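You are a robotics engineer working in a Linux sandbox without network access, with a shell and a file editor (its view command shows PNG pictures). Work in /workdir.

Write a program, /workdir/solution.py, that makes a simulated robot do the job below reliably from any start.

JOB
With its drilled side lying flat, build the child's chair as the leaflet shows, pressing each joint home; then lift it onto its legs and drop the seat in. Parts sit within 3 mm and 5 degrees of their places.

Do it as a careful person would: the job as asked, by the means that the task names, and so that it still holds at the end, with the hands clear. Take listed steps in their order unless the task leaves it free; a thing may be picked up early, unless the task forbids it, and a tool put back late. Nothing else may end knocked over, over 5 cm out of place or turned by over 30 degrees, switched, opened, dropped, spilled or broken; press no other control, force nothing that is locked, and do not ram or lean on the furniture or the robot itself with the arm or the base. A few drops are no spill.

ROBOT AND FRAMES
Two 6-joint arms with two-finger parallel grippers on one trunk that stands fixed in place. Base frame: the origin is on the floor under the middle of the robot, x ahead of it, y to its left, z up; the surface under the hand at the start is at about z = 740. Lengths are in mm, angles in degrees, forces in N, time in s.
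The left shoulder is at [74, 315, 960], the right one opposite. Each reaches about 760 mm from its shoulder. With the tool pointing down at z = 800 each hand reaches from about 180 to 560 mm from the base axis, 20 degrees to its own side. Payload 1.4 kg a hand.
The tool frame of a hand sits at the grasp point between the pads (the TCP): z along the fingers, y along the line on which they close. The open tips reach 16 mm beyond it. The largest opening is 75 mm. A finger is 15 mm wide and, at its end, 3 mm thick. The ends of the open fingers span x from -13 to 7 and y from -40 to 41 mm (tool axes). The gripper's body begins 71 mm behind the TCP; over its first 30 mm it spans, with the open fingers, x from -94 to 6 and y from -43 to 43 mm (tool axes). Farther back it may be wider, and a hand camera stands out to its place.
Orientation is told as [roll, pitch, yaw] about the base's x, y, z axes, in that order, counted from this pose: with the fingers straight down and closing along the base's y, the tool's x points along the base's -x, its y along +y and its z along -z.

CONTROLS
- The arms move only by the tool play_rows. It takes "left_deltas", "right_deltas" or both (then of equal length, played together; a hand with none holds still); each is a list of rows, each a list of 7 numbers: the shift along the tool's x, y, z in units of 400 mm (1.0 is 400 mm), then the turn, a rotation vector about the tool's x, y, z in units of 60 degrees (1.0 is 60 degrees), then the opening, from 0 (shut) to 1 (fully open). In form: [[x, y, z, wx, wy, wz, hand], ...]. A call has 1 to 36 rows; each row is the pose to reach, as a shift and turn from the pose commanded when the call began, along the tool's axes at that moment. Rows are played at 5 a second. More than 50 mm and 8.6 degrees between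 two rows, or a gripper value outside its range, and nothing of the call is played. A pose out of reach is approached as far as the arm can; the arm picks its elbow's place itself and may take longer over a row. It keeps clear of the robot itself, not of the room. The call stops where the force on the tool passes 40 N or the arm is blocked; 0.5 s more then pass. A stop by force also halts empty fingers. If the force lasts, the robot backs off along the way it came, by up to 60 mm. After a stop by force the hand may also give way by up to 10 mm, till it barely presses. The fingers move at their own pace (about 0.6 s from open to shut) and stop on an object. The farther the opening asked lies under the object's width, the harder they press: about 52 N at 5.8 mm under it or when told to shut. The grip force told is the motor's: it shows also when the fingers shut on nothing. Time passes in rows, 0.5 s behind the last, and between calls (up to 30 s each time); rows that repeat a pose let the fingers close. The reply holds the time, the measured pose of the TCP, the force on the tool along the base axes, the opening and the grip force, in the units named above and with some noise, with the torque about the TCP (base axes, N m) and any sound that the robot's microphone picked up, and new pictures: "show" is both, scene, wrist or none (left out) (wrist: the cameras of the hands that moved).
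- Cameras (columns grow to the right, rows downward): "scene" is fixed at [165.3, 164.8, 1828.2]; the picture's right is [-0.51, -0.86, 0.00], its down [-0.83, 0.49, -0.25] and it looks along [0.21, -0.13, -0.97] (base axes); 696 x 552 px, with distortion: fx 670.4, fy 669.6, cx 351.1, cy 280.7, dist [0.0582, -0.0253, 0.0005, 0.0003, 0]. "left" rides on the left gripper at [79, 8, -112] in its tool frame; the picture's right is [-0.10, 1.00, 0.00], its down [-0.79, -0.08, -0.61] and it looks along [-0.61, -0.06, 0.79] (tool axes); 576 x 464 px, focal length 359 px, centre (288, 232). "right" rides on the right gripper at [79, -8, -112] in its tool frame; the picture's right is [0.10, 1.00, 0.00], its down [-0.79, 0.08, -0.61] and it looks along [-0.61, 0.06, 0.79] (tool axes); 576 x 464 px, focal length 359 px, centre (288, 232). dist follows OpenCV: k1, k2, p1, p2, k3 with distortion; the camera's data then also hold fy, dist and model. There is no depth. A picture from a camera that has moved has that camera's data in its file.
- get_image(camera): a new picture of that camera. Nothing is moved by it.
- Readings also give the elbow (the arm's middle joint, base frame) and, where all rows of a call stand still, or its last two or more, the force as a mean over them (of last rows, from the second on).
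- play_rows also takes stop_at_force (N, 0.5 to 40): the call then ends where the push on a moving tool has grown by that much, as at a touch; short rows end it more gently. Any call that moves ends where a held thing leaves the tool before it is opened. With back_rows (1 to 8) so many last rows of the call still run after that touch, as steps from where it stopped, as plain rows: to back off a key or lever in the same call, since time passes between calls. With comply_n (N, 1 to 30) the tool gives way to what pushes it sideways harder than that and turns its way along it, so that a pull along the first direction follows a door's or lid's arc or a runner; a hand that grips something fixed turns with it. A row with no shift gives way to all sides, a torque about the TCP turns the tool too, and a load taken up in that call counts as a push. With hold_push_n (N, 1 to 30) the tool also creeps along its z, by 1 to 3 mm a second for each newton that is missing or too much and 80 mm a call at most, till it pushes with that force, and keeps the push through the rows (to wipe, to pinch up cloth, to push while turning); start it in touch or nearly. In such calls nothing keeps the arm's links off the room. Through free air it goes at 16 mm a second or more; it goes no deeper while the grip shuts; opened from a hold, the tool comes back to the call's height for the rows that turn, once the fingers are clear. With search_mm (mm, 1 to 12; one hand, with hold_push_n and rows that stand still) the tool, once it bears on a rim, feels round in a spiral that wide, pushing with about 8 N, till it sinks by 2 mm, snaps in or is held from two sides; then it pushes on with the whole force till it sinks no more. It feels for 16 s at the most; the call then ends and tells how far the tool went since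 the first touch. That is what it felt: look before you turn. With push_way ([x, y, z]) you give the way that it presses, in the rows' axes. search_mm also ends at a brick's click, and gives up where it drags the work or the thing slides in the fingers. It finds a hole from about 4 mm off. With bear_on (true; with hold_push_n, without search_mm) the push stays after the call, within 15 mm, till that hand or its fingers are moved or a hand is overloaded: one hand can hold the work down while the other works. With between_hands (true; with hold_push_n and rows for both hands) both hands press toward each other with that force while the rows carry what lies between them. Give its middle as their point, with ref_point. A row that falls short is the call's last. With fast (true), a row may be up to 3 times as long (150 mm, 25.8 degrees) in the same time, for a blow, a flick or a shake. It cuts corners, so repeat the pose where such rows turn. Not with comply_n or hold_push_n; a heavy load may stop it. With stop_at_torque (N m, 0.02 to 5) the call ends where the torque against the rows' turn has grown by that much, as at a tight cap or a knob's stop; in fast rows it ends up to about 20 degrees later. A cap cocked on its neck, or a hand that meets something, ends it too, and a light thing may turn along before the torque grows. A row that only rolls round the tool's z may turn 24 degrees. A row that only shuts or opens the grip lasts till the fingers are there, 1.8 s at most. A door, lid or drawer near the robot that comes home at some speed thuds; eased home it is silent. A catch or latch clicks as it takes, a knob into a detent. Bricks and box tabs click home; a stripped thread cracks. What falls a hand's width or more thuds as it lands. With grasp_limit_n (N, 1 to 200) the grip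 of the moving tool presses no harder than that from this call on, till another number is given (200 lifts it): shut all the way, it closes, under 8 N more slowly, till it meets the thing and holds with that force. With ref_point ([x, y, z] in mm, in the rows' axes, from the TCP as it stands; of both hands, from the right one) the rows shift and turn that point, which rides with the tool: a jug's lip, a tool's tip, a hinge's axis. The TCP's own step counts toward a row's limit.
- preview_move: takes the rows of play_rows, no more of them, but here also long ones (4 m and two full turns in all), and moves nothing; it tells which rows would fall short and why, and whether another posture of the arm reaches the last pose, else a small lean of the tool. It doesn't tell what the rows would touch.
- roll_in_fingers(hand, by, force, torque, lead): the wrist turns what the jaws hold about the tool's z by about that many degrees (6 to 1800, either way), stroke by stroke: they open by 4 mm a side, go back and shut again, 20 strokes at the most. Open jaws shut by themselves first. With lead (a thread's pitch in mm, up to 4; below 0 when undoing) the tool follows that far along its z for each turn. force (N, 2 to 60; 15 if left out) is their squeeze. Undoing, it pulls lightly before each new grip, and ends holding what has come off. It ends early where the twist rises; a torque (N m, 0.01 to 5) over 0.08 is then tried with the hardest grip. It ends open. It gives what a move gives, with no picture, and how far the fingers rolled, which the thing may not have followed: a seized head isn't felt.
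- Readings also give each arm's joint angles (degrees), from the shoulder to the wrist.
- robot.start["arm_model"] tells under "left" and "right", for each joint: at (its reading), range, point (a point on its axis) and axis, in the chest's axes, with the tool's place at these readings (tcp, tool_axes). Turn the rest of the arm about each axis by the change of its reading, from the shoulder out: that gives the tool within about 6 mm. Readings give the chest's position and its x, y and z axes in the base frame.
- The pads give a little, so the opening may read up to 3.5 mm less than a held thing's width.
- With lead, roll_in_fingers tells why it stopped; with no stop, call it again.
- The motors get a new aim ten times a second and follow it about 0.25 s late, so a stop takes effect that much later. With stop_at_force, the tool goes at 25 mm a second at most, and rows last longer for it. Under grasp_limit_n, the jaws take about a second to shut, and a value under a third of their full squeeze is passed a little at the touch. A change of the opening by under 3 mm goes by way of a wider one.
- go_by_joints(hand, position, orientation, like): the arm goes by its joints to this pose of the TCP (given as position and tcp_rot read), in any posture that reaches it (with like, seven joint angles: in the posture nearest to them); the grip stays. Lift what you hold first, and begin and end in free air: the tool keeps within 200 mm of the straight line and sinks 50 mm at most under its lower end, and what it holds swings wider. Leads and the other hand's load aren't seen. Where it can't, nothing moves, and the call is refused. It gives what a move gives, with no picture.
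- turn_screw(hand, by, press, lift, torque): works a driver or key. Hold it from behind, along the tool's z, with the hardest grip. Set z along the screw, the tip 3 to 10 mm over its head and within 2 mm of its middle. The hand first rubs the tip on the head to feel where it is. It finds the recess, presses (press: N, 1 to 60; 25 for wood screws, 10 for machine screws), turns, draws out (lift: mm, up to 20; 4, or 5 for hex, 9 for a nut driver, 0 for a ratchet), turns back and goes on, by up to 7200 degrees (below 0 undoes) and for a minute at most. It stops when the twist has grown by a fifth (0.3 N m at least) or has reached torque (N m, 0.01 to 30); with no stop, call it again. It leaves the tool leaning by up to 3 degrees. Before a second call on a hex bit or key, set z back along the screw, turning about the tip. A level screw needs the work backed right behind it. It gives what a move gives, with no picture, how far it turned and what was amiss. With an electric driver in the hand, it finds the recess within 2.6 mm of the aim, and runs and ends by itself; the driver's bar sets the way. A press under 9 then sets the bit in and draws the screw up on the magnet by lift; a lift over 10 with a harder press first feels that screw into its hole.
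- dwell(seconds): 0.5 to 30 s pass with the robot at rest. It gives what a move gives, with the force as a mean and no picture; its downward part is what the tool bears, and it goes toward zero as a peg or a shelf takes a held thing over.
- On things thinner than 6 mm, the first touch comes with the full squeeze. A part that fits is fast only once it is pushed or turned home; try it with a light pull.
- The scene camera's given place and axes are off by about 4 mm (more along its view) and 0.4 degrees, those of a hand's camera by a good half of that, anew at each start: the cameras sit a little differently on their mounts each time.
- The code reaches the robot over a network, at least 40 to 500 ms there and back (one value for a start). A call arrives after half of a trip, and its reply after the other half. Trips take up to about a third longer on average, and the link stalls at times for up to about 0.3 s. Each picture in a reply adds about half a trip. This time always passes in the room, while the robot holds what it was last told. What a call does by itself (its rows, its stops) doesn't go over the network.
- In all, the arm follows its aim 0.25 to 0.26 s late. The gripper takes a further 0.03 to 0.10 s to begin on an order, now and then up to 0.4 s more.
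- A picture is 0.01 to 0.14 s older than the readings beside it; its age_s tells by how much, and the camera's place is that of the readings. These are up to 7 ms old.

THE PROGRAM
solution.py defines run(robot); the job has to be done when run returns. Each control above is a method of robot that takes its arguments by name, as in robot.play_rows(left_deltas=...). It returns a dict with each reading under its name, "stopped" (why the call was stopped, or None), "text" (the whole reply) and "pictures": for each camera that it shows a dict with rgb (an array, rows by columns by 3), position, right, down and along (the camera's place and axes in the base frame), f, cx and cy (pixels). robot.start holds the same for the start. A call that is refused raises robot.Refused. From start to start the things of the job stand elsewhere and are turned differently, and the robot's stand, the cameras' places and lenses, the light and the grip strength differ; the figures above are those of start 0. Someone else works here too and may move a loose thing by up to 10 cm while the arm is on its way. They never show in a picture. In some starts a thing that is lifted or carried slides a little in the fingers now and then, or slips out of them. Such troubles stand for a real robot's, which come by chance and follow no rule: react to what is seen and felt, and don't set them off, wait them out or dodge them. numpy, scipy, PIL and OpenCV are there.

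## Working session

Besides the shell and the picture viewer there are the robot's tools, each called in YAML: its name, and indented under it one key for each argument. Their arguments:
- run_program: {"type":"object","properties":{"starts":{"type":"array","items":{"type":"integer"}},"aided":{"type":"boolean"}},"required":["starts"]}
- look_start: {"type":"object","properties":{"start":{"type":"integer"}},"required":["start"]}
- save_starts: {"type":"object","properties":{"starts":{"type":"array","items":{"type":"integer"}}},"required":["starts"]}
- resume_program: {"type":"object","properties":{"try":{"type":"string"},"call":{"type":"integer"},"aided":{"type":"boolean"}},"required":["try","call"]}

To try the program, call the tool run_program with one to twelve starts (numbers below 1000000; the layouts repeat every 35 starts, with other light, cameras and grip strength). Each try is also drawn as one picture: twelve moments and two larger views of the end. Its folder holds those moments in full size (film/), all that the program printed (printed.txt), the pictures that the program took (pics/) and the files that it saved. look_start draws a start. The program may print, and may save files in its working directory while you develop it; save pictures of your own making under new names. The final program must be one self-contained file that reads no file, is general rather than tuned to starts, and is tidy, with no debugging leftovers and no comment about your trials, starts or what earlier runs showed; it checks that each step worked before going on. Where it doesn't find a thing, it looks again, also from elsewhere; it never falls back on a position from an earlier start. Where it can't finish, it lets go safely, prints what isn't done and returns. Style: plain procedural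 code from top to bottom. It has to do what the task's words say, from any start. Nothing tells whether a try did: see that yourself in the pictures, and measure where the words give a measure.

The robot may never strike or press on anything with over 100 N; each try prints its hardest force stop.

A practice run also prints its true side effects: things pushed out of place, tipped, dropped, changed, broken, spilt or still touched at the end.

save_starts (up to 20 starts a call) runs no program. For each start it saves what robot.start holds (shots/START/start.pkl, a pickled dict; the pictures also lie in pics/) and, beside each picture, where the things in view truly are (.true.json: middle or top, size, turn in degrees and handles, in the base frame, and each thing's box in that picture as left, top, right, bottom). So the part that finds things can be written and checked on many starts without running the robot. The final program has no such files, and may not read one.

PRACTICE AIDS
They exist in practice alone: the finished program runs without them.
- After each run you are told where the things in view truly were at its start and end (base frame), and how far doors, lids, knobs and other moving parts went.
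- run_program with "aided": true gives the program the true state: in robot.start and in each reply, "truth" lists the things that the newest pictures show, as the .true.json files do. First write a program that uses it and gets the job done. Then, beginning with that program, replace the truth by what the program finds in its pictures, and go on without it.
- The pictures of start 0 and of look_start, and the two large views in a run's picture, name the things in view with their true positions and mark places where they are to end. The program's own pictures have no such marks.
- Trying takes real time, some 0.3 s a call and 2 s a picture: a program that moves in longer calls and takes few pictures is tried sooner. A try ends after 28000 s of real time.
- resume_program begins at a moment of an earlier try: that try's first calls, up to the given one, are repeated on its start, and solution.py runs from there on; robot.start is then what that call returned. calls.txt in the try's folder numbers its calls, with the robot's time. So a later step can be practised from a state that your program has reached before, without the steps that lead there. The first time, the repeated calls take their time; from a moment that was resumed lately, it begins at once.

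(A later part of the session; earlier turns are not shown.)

```bash
cd /workdir; ls; ls src dev runs; wc -l src/*; cat dev/mk.sh; cat src/a_geometry.py src/b_arm.py
```

```text
__pycache__
dev
pics
runs
shots
solution.py
src
start0
v
dev:
c1.py
e1.py
e2.py
e3.py
eb.py
f1.py
f2.py
f2b.py
f3.py
f4.py
g1.py
k0.py
kin.py
mk.sh
mont.py
obs0.pkl
obs1.pkl
obs2.pkl
r1.py
r2.py
t1.py
trace.py
vis0.py

runs:
003_start0
004_start0
004_start5
005_start0

src:
a_geometry.py
b_arm.py
c_belief.py
d_vision.py
e_motion.py
  127 src/a_geometry.py
   96 src/b_arm.py
  156 src/c_belief.py
  314 src/d_vision.py
  142 src/e_motion.py
  835 total
#!/bin/bash
# usage: mk.sh experiment.py
cd /workdir; (echo 'import os; os.environ["OMP_NUM_THREADS"]=os.environ["OPENBLAS_NUM_THREADS"]="1"'; cat src/[a-y]_*.py dev/trace.py dev/$1; cat <<'F'

def run(robot):
    import traceback
    t0=_time.time()
    try: main(Logged(robot))
    except Exception: note(traceback.format_exc()); print(traceback.format_exc()[-500:])
    finally:
        note('wall',_time.time()-t0,'cpu',_time.process_time()); checkpoint('end'); _pk.dump((robot.start,DEV['log']),open('log.pkl','wb'))
F
) > solution.py; python3 -m py_compile solution.py
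"""Builds the child's chair on its side, stands it on its legs and drops the seat in.

One Kalman filter holds the places of all parts and the errors of the arms and cameras. It is
fed by matching the parts' outlines with the edges in the pictures. Lengths are mm, angles rad.
"""
import itertools

import cv2
import numpy as np
from scipy.spatial import ConvexHull
from scipy.spatial.transform import Rotation

DEG = np.pi / 180
TABLE = 740.0
UP = np.array([0.0, 0.0, 1.0])
RANDOM = np.random.default_rng(0)

# ---------------------------------------------------------------- geometry


def rot(axis, angle):
    c, s = np.cos(angle), np.sin(angle)
    if axis == 0:
        return np.array([[1, 0, 0], [0, c, -s], [0, s, c]])
    if axis == 1:
        return np.array([[c, 0, s], [0, 1, 0], [-s, 0, c]])
    return np.array([[c, -s, 0], [s, c, 0], [0, 0, 1]])


def pose(R, p=(0, 0, 0)):
    T = np.eye(4)
    T[:3, :3], T[:3, 3] = R, p
    return T


def shift(x, y, z):
    T = np.eye(4)
    T[:3, 3] = x, y, z
    return T


def inv(T):
    return pose(T[:3, :3].T, -T[:3, :3].T @ T[:3, 3])


def apply(T, points):
    return np.asarray(points, float) @ T[:3, :3].T + T[:3, 3]


def twist(v):
    """The pose that a shift v[:3] and a rotation vector v[3:] make."""
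    return pose(cv2.Rodrigues(np.array(v[3:], float))[0], v[:3])


def untwist(T):
    return np.r_[T[:3, 3], Rotation.from_matrix(T[:3, :3]).as_rotvec()]


def adjoint(T):
    """Carries a small motion from the frame T into the frame that T is given in."""
    x, y, z = T[:3, 3]
    A = np.zeros((6, 6))
    A[:3, :3] = A[3:, 3:] = T[:3, :3]
    A[:3, 3:] = np.array([[0, -z, y], [z, 0, -x], [-y, x, 0]]) @ T[:3, :3]
    return A


def apart(A, B):
    """Distance and angle between two poses."""
    v = untwist(inv(A) @ B)
    return np.linalg.norm(v[:3]), np.linalg.norm(v[3:])


def heading(T):
    return np.arctan2(T[1, 0], T[0, 0])


def wrapped(angle, period=2 * np.pi):
    return (angle + period / 2) % period - period / 2


# ---------------------------------------------------------------- shapes

MAT, DARK, PALE, CARD, OTHER = range(5)


def solid(corners, colour):
    """A convex body: its faces, its edges and points strung along these."""
    corners = np.array(corners, float)
    planes = np.unique(ConvexHull(corners).equations.round(5) + 0.0, axis=0)
    on = np.abs(corners @ planes[:, :3].T + planes[:, 3]) < 0.03
    edges, points = [], []
    for a, b in itertools.combinations(range(len(planes)), 2):
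        ends = np.flatnonzero(on[:, a] & on[:, b])
        if len(ends) == 2:
            p, q = corners[ends]
            edges.append((*ends, a, b))
            points.append(np.linspace(p, q, min(int(np.linalg.norm(q - p) / 7), 60) + 2))
    middle = corners.mean(0)
    return {"corners": corners, "planes": planes, "edges": np.array(edges), "colour": colour,
            "points": np.unique(np.vstack(points), axis=0), "middle": middle,
            "radius": np.linalg.norm(corners - middle, axis=1).max()}


def box(x, y, z, colour=OTHER):
    """Each extent is a pair of limits or half a width."""
    return solid(list(itertools.product(*[e if np.ndim(e) else (-e, e) for e in (x, y, z)])), colour)


def turned(profile, colour, x=0, y=0):
    """A round body from (radius, height) pairs."""
    return solid([(x + r * np.cos(a), y + r * np.sin(a), z)
                  for r, z in profile for a in np.arange(12) * np.pi / 6], colour)


# A side frame: x from the feet to the top of the back, y towards the chair's front.
FRAME = [box(200, (-110, -82.1), 9, DARK), box((-200, -10), (82.1, 110), 9, DARK),
         box((-46.1, -10.1), 82.1, (-7, 8.1), PALE), box((-154.5, -135.5), 82.1, 7.3, DARK)]
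HOLES = np.array([(-28, 96), (-28, -96), (-115, 96), (-115, -96), (85, -96), (168, -96)], float)
RAIL_WIDTHS = (36, 36, 18, 18, 48, 48)
RAILS = {w: [box(w / 2, 9, 110, PALE if w == 36 else DARK)] for w in RAIL_WIDTHS}
DOWEL = [turned([(3, -20), (4.05, -18.5), (4.05, 18.5), (3, 20)], PALE)]
SOCKETS = np.array(list(itertools.product((-45, 0, 45), (-48, -16, 16, 48))), float)
TRAY = [box(64, 67, (0, 4), CARD)] + [turned([(8, 4), (8, 21)], CARD, x, y) for x, y in SOCKETS]
# The seat: x towards the chair's back, the origin in the middle of its top.
SEAT = [box((-112, 83), 128, (-9, 0), PALE), box((83, 112), 108, (-9, 0), PALE)]

# ---------------------------------------------------------------- the arms

SIDE = {"left": 1, "right": -1}
PARTNER = {"left": "right", "right": "left"}
AXES = (2, 1, 1, 1, 0, 2)
LOW = np.array([-148, -88, 22, -88, -88, -118]) * DEG
HIGH = np.array([148, 118, 175, 88, 88, 118]) * DEG
STIFFNESS = np.array([80, 80, 80, 10, 10, 10]) * 1000.0
TCP = np.array([44, 0, 166.3])
MASSES = ((1, 1.3, (0, 0, 132)), (2, 0.9, (-55, 0, 122)), (3, 0.45, (-30, 0, 55)),
          (4, 0.35, (0, 0, 10)), (5, 0.6, (10, 0, 75)))
LINKS = {1: [box(36, 36, (0, 230)), box(45, 48, (215, 305))],
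         2: [box((-95, -25), 36, (-30, 280))],
         3: [box((-72, 32), 34, (-32, 42)), box((-102, 32), 32, (42, 106))],
         6: [box((-76, -12), 32, (-196, -101)), box((-94, 6), 48, (-101, -69)), box((-16, 80), 14, (-132, -114)),
             box((70, 104), 24, (-138, -104))]}
FINGERS = {s: [solid([(x, s * y, z) for x, z, thick in ((7, 16, 2.5), (-4, 16, 2.5), (7, -15, 7.5), (-30, -15, 7.5))
                      for y in (0, thick)], OTHER),
               solid([(x, s * y, z) for x, z, thick in ((7, -15, 7.5), (-30, -15, 7.5), (7, -53, 24), (-66, -53, 24),
                                                        (7, -69, 24), (-80, -69, 24)) for y in (0, thick)], OTHER)]
           for s in (-1, 1)}
FINGERS[-1].append(box((-10, 8), (0, 38), (-76, -63)))
TRUNK = [box((-80, 160), 425, (825, 872)), box((-90, -10), 40, (872, 1700))]


def shoulder(hand):
    return np.array([60.0, 300 * SIDE[hand], 960])


def chain(hand, q):
    """The frames of the six links and of the tool."""
    frames = [pose(rot(2, q[0]), shoulder(hand))]
    for k, offset in enumerate(((20, 0, 0), (0, 0, 264), (-60, 0, 245), (0, 0, 74), (0, 0, 0)), 1):
        frames.append(frames[-1] @ pose(rot(AXES[k], q[k]), offset))
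    return frames + [frames[-1] @ shift(*TCP)]


def forward(hand, q):
    return chain(hand, q)[6]


def inverse(hand, T):
    """Joint angles for a tool pose; a pose too far away gives a stretched elbow."""
    w = T[:3, 3] - T[:3, :3] @ TCP - shoulder(hand)
    swing = np.arctan2(w[1], w[0])
    M = rot(2, -swing) @ T[:3, :3]
    pitch = np.arctan2(M[0, 2], M[2, 2]) % (2 * np.pi)
    r, h = np.hypot(w[0], w[1]) - 20 - 74 * np.sin(pitch), w[2] - 74 * np.cos(pitch)
    fore = np.hypot(60, 245)
    bend = np.arccos(np.clip((r * r + h * h - 264 ** 2 - fore ** 2) / (2 * 264 * fore), -1, 1))
    upper = np.arctan2(r, h) - np.arctan2(fore * np.sin(bend), 264 + fore * np.cos(bend))
    elbow = bend + np.arctan2(60, 245)
    return np.array([swing, upper, elbow, pitch - upper - elbow,
                     -np.arcsin(np.clip(M[1, 2], -1, 1)), np.arctan2(M[1, 0], M[1, 1])])


def leeway(q):
    """How far the joint nearest to its end is from it."""
    return min((q - LOW).min(), (HIGH - q).min())


def screws(frames):
    """The small motion about the base's origin that each joint makes, as columns."""
    axes = np.array([T[:3, a] for T, a in zip(frames, AXES)])
    return np.vstack([np.cross([T[:3, 3] for T in frames[:6]], axes).T, axes.T])


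def torques(frames, point, force):
    return screws(frames).T @ np.r_[force, np.cross(point, force)]


def error_terms(hand, q, slack):
    """The true joint angles are the readings plus these terms times an arm's unknowns:
    offset, sag, backlash, scale error and a remainder that changes from move to move."""
    frames = chain(hand, q)
    weight = sum(torques(frames, apply(frames[k], p), -UP * kg * 0.00981) * (np.arange(6) <= k)
                 for k, kg, p in MASSES)
    return np.hstack([np.diag(d) for d in (np.ones(6), weight, np.clip(slack + weight / 0.05, -1, 1), q, np.ones(6))])


def camera_mount(hand):
    s = SIDE[hand]
    axes = [[-0.0975 * s, 0.9952, 0], [-0.7869, -0.0771 * s, -0.6123], [-0.6094, -0.0597 * s, 0.7906]]
    return pose(Rotation.from_matrix(np.transpose(axes)).as_matrix(), (79.1, 7.8 * s, -111.5))


def tool_pose(point, yaw, lean, roll=0.0):
    """Lean 0 points the fingers down, a quarter turn points them level along yaw."""
    return pose(rot(2, yaw) @ rot(1, np.pi - lean) @ rot(2, roll), point)


def bearing(hand, point):
    d = point - shoulder(hand)
    return np.arctan2(d[1], d[0])
```

```bash
cd /workdir; cat src/c_belief.py src/e_motion.py dev/trace.py dev/e3.py
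```

```text
# ---------------------------------------------------------------- what is known

THINGS = {}
ARMS = {}
LENSES = {}
BELIEF = {"mean": np.zeros(0), "cov": np.zeros((0, 0))}
WOBBLE = np.array([0.06, 0.04, 0.05, 0.12, 0.1, 0.1]) * DEG


def spread(mm, degrees):
    return np.r_[np.broadcast_to(mm, 3), np.broadcast_to(degrees, 3) * DEG]


def lying(mm, degrees):
    return spread((mm, mm, 0.1), (0.03, 0.03, degrees))


def add_unknowns(sigma):
    n = len(BELIEF["mean"])
    BELIEF["mean"] = np.pad(BELIEF["mean"], (0, len(sigma)))
    BELIEF["cov"] = np.pad(BELIEF["cov"], (0, len(sigma)))
    BELIEF["cov"][n:, n:] = np.diag(np.square(sigma))
    return slice(n, n + len(sigma))


def true_joints(hand, q, slack=0.0):
    return q + error_terms(hand, q, slack) @ BELIEF["mean"][ARMS[hand]["at"]]


def where(name):
    """The pose in the base frame of a thing, a hand or a camera."""
    if name is None:
        return np.eye(4)
    if name in ARMS:
        arm = ARMS[name]
        return where(name + " base") @ forward(name, arm["q"] + arm["terms"] @ BELIEF["mean"][arm["at"]])
    thing = THINGS[name]
    return where(thing["parent"]) @ thing["T"] @ twist(BELIEF["mean"][thing["at"]])


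def sensitivity(name):
    """How a pose moves, about the base's origin, with each unknown."""
    if name is None:
        return np.zeros((6, len(BELIEF["mean"])))
    if name in ARMS:
        arm = ARMS[name]
        J = sensitivity(name + " base")
        frames = chain(name, arm["q"] + arm["terms"] @ BELIEF["mean"][arm["at"]])
        J[:, arm["at"]] += adjoint(where(name + " base")) @ screws(frames) @ arm["terms"]
        return J
    J = sensitivity(THINGS[name]["parent"])
    J[:, THINGS[name]["at"]] += adjoint(where(name))
    return J


def loosen(name, sigma, frame=None):
    """Allows for an unknown motion of a thing, along and about the axes of a frame."""
    T, at = where(name), THINGS[name]["at"]
    A = adjoint(inv(T) @ (shift(*T[:3, 3]) if frame is None else frame)) * sigma
    BELIEF["cov"][at, at] += A @ A.T


def put(name, T, sigma, parent=None, solids=()):
    """Enters a thing at a pose relative to its parent, forgetting where it was."""
    if name not in THINGS:
        THINGS[name] = {"at": add_unknowns(np.zeros(6)), "solids": solids}
    at = THINGS[name]["at"]
    THINGS[name].update(T=T, parent=parent, lost=False)
    BELIEF["mean"][at] = BELIEF["cov"][at] = BELIEF["cov"][:, at] = 0
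    loosen(name, sigma)


def attach(name, parent):
    """From now on the thing moves with this parent."""
    T, thing = where(name), THINGS[name]
    A = adjoint(inv(T)) @ (sensitivity(name) - sensitivity(parent))
    BELIEF["cov"][thing["at"]] = A @ BELIEF["cov"]
    BELIEF["cov"][:, thing["at"]] = BELIEF["cov"] @ A.T
    thing.update(T=inv(where(parent)) @ T, parent=parent)


def doubt(name, other, point):
    """The standard deviations of a point of one thing relative to another, along the base's axes."""
    J = (adjoint(shift(*-point)) @ (sensitivity(name) - sensitivity(other)))[:3]
    return np.sqrt(np.abs(np.diag(J @ BELIEF["cov"] @ J.T)))


def rides_on(name, carrier):
    while name in THINGS and name != carrier:
        name = THINGS[name]["parent"]
    return name == carrier


def bodies():
    return [name for name, thing in THINGS.items() if thing["solids"] and not thing["lost"]]


def arm_shapes(hand, q, gap):
    """The (pose, solids) pairs of an arm at these true joint angles; the gripper's body comes first."""
    base = where(hand + " base")
    frames = [base @ T for T in chain(hand, q)]
    return ([(frames[k], LINKS[k]) for k in (6, 3, 2, 1)]
            + [(frames[6] @ shift(0, s * gap / 2, 0), FINGERS[s]) for s in (-1, 1)])


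def present_arm(hand):
    arm = ARMS[hand]
    return arm_shapes(hand, arm["q"] + arm["terms"] @ BELIEF["mean"][arm["at"]], arm["gap"])


def joints_for(hand, T):
    """The joint readings at which the tool truly has this pose."""
    q = inverse(hand, inv(where(hand + " base")) @ T)
    return 2 * q - true_joints(hand, q)


def read_pose(reply, hand):
    R = Rotation.from_euler("xyz", reply[hand + "_tcp_rot"], degrees=True).as_matrix()
    return pose(R @ rot(1, np.pi), reply[hand + "_position"])


def take_readings(reply):
    for hand, arm in ARMS.items():
        q = inverse(hand, read_pose(reply, hand))
        moved = q - arm["q"]
        keep = np.exp(-np.abs(moved).max() / (15 * DEG)) * (0.8 if np.abs(moved).max() > 0.3 * DEG else 0.97)
        last = slice(arm["at"].stop - 6, arm["at"].stop)
        BELIEF["mean"][last] *= keep
        BELIEF["cov"][last] *= keep
        BELIEF["cov"][:, last] *= keep
        BELIEF["cov"][last, last] += np.diag(WOBBLE ** 2) * (1 - keep ** 2)
        slack = np.clip(arm["slack"] - moved / (0.13 * DEG), -1, 1)
        arm.update(q=q, slack=slack, terms=error_terms(hand, q, slack), gap=reply[hand + "_finger_gap"],
                   force=np.array(reply.get(hand + "_mean force", reply[hand + "_force"])))


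def begin_belief(start):
    scene = start["pictures"]["scene"]
    axes = Rotation.from_matrix(np.transpose([scene["right"], scene["down"], scene["along"]])).as_matrix()
    put("scene camera", pose(axes, scene["position"]), spread(5, 0.4))
    put("trunk", np.eye(4), np.zeros(6), solids=TRUNK)
    for hand in SIDE:
        q = inverse(hand, read_pose(start, hand))
        sigma = np.r_[1, 1, 1, 2.5, 2.5, 2.5, 0, 0.06, 0.06, 0.4, 0.4, 0.4, [0.08] * 6, [0.25] * 6] * DEG
        at = add_unknowns(np.r_[sigma, WOBBLE])
        BELIEF["mean"][at][12:18] = np.array([0.13, 0, 0, 0.1, 0.05, 0.05]) * DEG
        ARMS[hand] = {"at": at, "q": q, "aim": q, "slack": np.zeros(6), "opening": 75.0, "holds": None}
        put(hand + " base", np.eye(4), np.zeros(6))
        loosen(hand + " base", spread(6, (0.5, 0.5, 0.1)), shift(*shoulder(hand)))
    take_readings(start)
    for hand in SIDE:
        put(hand + " camera", camera_mount(hand), spread(1.8, 0.15), hand)
    for camera in ("scene", "left", "right"):
        LENSES[camera] = {"at": add_unknowns([0.002, 0.4, 0.3]), "mat": None}


# ---------------------------------------------------------------- keeping clear

REST = {hand: np.array([60 * s, -25, 85, 70, 0, 0]) * DEG for hand, s in SIDE.items()}


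def placed(shapes):
    """Solids with their poses and bounding boxes, ready for collision tests."""
    pairs = [(T, s) for T, solids in shapes for s in solids]
    corners = [apply(T, s["corners"]) for T, s in pairs]
    return pairs, np.array([c.min(0) for c in corners]).reshape(-1, 3), np.array([c.max(0) for c in corners]).reshape(-1, 3)


def gap_between(these, those, enough):
    """The least distance between two sets of placed solids, if it is under enough."""
    least = enough
    boxes = np.maximum(these[1][:, None] - those[2], those[1] - these[2][:, None]).max(2)
    for i, j in np.argwhere(boxes < enough):
        if boxes[i, j] < least and least > 0:
            (A, a), (B, b) = these[0][i], those[0][j]
            for M, points, planes in ((inv(B) @ A, a["points"], b["planes"]), (inv(A) @ B, b["points"], a["planes"])):
                planes = planes @ M
                least = min(least, (planes[:, :3] @ points.T + planes[:, 3:]).max(0).min())
    return least


def obstacles(hand, ignore=(), partner=True):
    shapes = [(where(n), THINGS[n]["solids"]) for n in bodies() if n not in ignore and not rides_on(n, hand)]
    return placed(shapes + (present_arm(PARTNER[hand]) if partner else []))


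def cargo(carrier):
    """What rides on a hand or a part, the part included, in the carrier's frame."""
    back = inv(where(carrier))
    return [(back @ where(n), THINGS[n]["solids"]) for n in bodies() if rides_on(n, carrier)]


def clearance(hand, q, around, enough, load=(), opening=None):
    """How far the arm at these readings, with its load, stays from the obstacles and the table."""
    if leeway(q) < 0:
        return -1.0
    shapes = arm_shapes(hand, true_joints(hand, q), ARMS[hand]["gap"] if opening is None else opening)
    carried = [(shapes[0][0] @ T, solids) for T, solids in load]
    mine = placed(shapes + carried)
    least = gap_between(mine, around, min(enough, mine[1][:, 2].min() - TABLE))
    return gap_between(placed(carried), placed(shapes[1:4]), least) if carried else least


def joint_line(a, b, step):
    return np.linspace(a, b, int(np.abs((b - a) * (600, 600, 450, 280, 220, 140)).sum() / step) + 2)


def route(hand, goal):
    """Joint angles to pass through, so that the arm and its load get to the goal without touching."""
    start, around, load = ARMS[hand]["q"], obstacles(hand), cargo(hand)
    opening = max(ARMS[hand]["gap"], ARMS[hand]["opening"])
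    ends = [(np.clip(q, LOW, HIGH), forward(hand, q)) for q in (start, goal)]
    tight = [clearance(hand, q, around, 25, load, opening) for q, _ in ends]

    def free(q):
        T = forward(hand, q)
        need = min([25] + [c - 4 + 0.15 * np.linalg.norm(T[:3, 3] - end[:3, 3]) for c, (_, end) in zip(tight, ends)])
        return need <= 0 or clearance(hand, q, around, need, load, opening) >= need

    def passable(a, b):
        return all(free(q) for q in RANDOM.permutation(joint_line(a, b, 35)[1:]))

    def raised(q, height):
        return np.clip(inverse(hand, shift(0, 0, height) @ forward(hand, q)), LOW, HIGH)

    start = ends[0][0]
    if passable(start, goal):
        return [goal]
    trees = [[[start]], [[goal]]]
    guesses = [raised(q, h) for h in (50, 120, 220) for q in (start, goal)]
    for k in range(500):
        if k < len(guesses):
            q = guesses[k]
        else:
            near = trees[k % 2][RANDOM.integers(len(trees[k % 2]))][-1]
            mix = near + RANDOM.uniform(0, 1, 6) * RANDOM.uniform() * ((goal, start)[k % 2] - near)
            q = raised(np.clip(mix + RANDOM.normal(size=6) * RANDOM.uniform(3, 25) * DEG, LOW, HIGH), RANDOM.uniform(0, 150))
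        if not free(q):
            continue
        links = [next((way for way in sorted(tree, key=lambda way: np.abs(way[-1] - q).sum() + 0.3 * len(way))[:3]
                       if passable(way[-1], q)), None) for tree in trees]
        if all(links):
            way = links[0] + [q] + links[1][::-1]
            for i in range(len(way) - 2, 0, -1):
                if passable(way[i - 1], way[i + 1]):
                    del way[i]
            return way[1:]
        for tree, link in zip(trees, links):
            if link:
                tree.append(link + [q])
    raise RuntimeError(f"the {hand} arm finds no free way")


# ---------------------------------------------------------------- moving


def rows_along(hand, way, pace):
    """Joint aims along a way, at most pace mm apart at the tool, setting off and arriving gently."""
    fine = np.vstack([joint_line(a, b, 20) for a, b in zip(way, way[1:])])
    poses = [forward(hand, q) for q in fine]
    steps = [max(d, a / DEG * 5.8) for d, a in map(apart, poses, poses[1:])]
    gone = np.r_[0, np.cumsum(steps)]
    n = int(gone[-1] / pace + min(2.5, gone[-1] / 8)) + 1
    speed = np.minimum(np.minimum(np.arange(n), np.arange(n)[::-1]) + 0.6, 2.5)
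    return np.array([np.interp(np.cumsum(speed) / speed.sum() * gone[-1], gone, joint) for joint in fine.T]).T


def play(robot, aims, show="none", **options):
    """Plays joint aims for one hand or both. Gives the last reply; its "short" tells whether it ended early."""
    longest = max(len(rows) for rows in aims.values())
    for first in range(0, longest, 36):
        deltas = {}
        for hand, rows in aims.items():
            arm = ARMS[hand]
            part = [rows[min(k, len(rows) - 1)] for k in range(first, min(first + 36, longest))]
            back = inv(forward(hand, arm["aim"]))
            deltas[hand + "_deltas"] = [(untwist(back @ forward(hand, q)) / spread(400, 60)).tolist() + [arm["opening"] / 75]
                                        for q in part]
            arm["aim"] = part[-1]
        reply = robot.play_rows(show=show if first + 36 >= longest else "none", **deltas, **options)
        take_readings(reply)
        reply["short"] = bool(reply["stopped"]) or "out of reach" in reply["text"]
        if reply["short"]:
            for hand in aims:
                ARMS[hand]["aim"] = ARMS[hand]["q"]
            break
    return reply


def move(robot, hand, way, pace=42, show="none", **options):
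    rows = rows_along(hand, [ARMS[hand]["aim"]] + list(way), pace)
    return play(robot, {hand: list(rows) + [rows[-1]] * 2}, show, **options)


def picture(robot, camera):
    return make_view(camera, robot.get_image(camera=camera)["pictures"][camera])


import pickle as _pk, time as _time
DEV={'n':0,'log':[],'draw':True,'out':None,'t':0}
np.set_printoptions(precision=2,suppress=True,linewidth=220)
def note(*a):
    if DEV['out'] is None: DEV['out']=open('notes.txt','w',buffering=1)
    print(f"[{DEV['t']:.0f}s c{len(DEV['log'])}]",*[(round(float(x),2) if isinstance(x,(float,np.floating)) else x) for x in a],file=DEV['out'])
def trace_view(view,shares):
    DEV['n']+=1
    note('  view',DEV['n'],view['camera'],len(shares),' '.join(f'{k}:{v:.2f}' for k,v in shares.items() if (v<.7 and THINGS[k]['parent']!='tray') or THINGS[k]['parent'] in ARMS))
    if not DEV['draw']: return
    names=[n for n in bodies() if THINGS[n]['solids'][0]['colour']!=OTHER]
    im=cv2.resize((255*(view['rgb']/255)**.7).astype('u1'),None,fx=1.5,fy=1.5,interpolation=cv2.INTER_CUBIC)[...,::-1].copy()
    if names:
        l=outline(view,names)
        if len(l['X']):
            t,g=find_edges(view,l['pixels'],l['normals'],l['kind'],3)
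            for p,ok in zip(l['pixels'],g&(abs(t)<1.5)): cv2.circle(im,tuple(int(x) for x in (((p+.5)*1.5-.5)*16)),14,(0,255,0) if ok else (0,0,255),-1,cv2.LINE_AA,4)
    cv2.imwrite(f"v{DEV['n']:03d}_{view['camera']}.jpg",im,[cv2.IMWRITE_JPEG_QUALITY,85])
def dump_state():
    return _pk.dumps(({k:{a:b for a,b in v.items() if a!='solids'} for k,v in THINGS.items()},{k:solid_key(v['solids']) for k,v in THINGS.items()},ARMS,LENSES,BELIEF,globals().get('JOB')))
def _named(): return dict(FRAME=FRAME,DOWEL=DOWEL,TRAY=TRAY,SEAT=SEAT,TRUNK=TRUNK,**{f'R{w}':v for w,v in RAILS.items()})
def solid_key(s):
    for k,v in _named().items():
        if s is v: return k
    return s
def load_state(b):
    t,s,a,l,be,j=_pk.loads(b); THINGS.clear(); THINGS.update(t); ARMS.update(a); LENSES.update(l); BELIEF.update(be)
    if j is not None: JOB.update(j)
    for k in t: THINGS[k]['solids']=_named()[s[k]] if isinstance(s[k],str) else s[k]
def checkpoint(tag=''):
    note('CHECKPOINT',tag); open(f"state{len(DEV['log']):04d}.pkl",'wb').write(dump_state())
class Logged:
    def __init__(s,r): s.r=r; s.start=r.start; s.Refused=r.Refused
    def __getattr__(s,k):
        def f(**kw):
            r=getattr(s.r,k)(**kw); DEV['t']=r.get('time',DEV['t']); DEV['log'].append((k,kw,{a:b for a,b in r.items() if a!='pictures'}))
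            if r.get('truth'): DEV['truth']=r['truth']
            ex=[l for l in r['text'].split('\n') if not l.startswith(('time','left_','right_','chest','left joints','right joints','stops so far'))]
            if ex and k!='get_image': note('   >>',' | '.join(ex))
            return r
        return f
def truth(name):
    T=where(name); key={'dowel':'dowel','lower':'left side','upper':'right side','seat':'drop-in'}.get(name.split()[0]) or {36:'pine',18:'thin',48:'wide'}[RAIL_WIDTHS[int(name[-1])]]
    c=[t for t in DEV.get('truth',[]) if key in t['name']]
    if not c: return 'no truth'
    t=min(c,key=lambda t:np.linalg.norm(t['centre']-T[:3,3])); return f"{name}: true {t['centre']} yaw {t['yaw']} tilt {t['tilt']} est-true {T[:3,3]-t['centre']} est yaw {heading(T)/DEG:.1f} tilt {np.degrees(np.arccos(min(1,abs(T[2,2])))):.1f}"
def travel(robot,hand,q,show='none'): return move(robot,hand,route(hand,q),show=show)
def see(r,h): return track(make_view(h,r['pictures'][h]))
def spot(hand,target,dist,yaw,lean,roll):
    T=tool_pose((0,0,0),bearing(hand,target)+yaw*DEG,lean*DEG,roll*DEG); T[:3,3]=target-T[:3,:3]@(np.array((79,0,-112))+dist*np.array((-.37,0,.93))); return joints_for(hand,T)
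DB=np.array([.35,.75,.8,.55,.5,.55])*DEG
def main(robot):
    begin_belief(robot.start)
    play(robot,{h:rows_along(h,[ARMS[h]['aim'],REST[h]],42) for h in SIDE})
    v=picture(robot,'scene')
    def find(name,solids,rest,turn):
        put(name,np.eye(4),np.zeros(6),solids=solids); P=likely_poses([v],name,rest,3,turn); put(name,P[0][1],lying(6,1.5)); track(v,[name])
    find('lower',FRAME,shift(0,0,749),2*np.pi);find('upper',FRAME,shift(0,0,749),2*np.pi);find('seat',SEAT,shift(0,0,809),2*np.pi);find('tray',TRAY,shift(0,0,740),np.pi/8)
    for k,(x,y) in enumerate(SOCKETS): put(f'dowel {k}',shift(x,y,25),spread(.3,.5),'tray',DOWEL)
    for h,n in (('left','upper'),('right','lower')):
        tg=apply(where(n),(-60,0,0))
        for a in [(300,0,20,0),(280,0,5,60),(280,0,5,-60),(300,35,35,0),(300,-35,35,0),(220,0,-10,0)]:
            q=spot(h,tg,*a); c=clearance(h,q,obstacles(h),60); note(a,c)
            if c<40: continue
            r=travel(robot,h,q,'wrist'); w=make_view(h,r['pictures'][h]); sight_fingers(w); track(w)
        travel(robot,h,REST[h])
    checkpoint('calibrated')
    h='left'; q=joints_for(h,tool_pose(where('tray')[:3,3]+(0,0,110),0,35*DEG)); see(travel(robot,h,q,'wrist'),h)
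    rng=np.random.default_rng(0)
    for name,amp in [('plain',[]),('d1',[2,-1.7,1.4,-1.1,.8,-.5]),('d2',[3,-2.7,2.4,-2.1,1.8,-1.5,1.2,-.9]),('d3',[1.5,1.5,-1.3,-1.3,1.1,1.1,-.9,-.9,.7,.7,-.5,-.5])]:
        E=[]
        for k in range(6):
            g=q+rng.normal(size=6)*1.5*DEG; rows=list(rows_along(h,[ARMS[h]['aim'],g],20))+[g+a*DB*(1,1,-1,1,-1,1) for a in amp]+[g,g]
            play(robot,{h:rows}); E.append((ARMS[h]['q']-g)/DEG)
        note(name,np.mean(E,0),np.std(E,0))
    a=ARMS[h]['aim']; q0=ARMS[h]['q']
    for s in [.3,.6,.9,1.2,1.3,1.4,1.5,1.5,1.2,.9,.6,.3,0,-.3,-.4,-.5]:
        play(robot,{h:[a+s*DEG]*2}); note(s,(ARMS[h]['q']-q0)/DEG)
    take_readings(robot.dwell(seconds=10)); note((ARMS[h]['q']-q0)/DEG)
```

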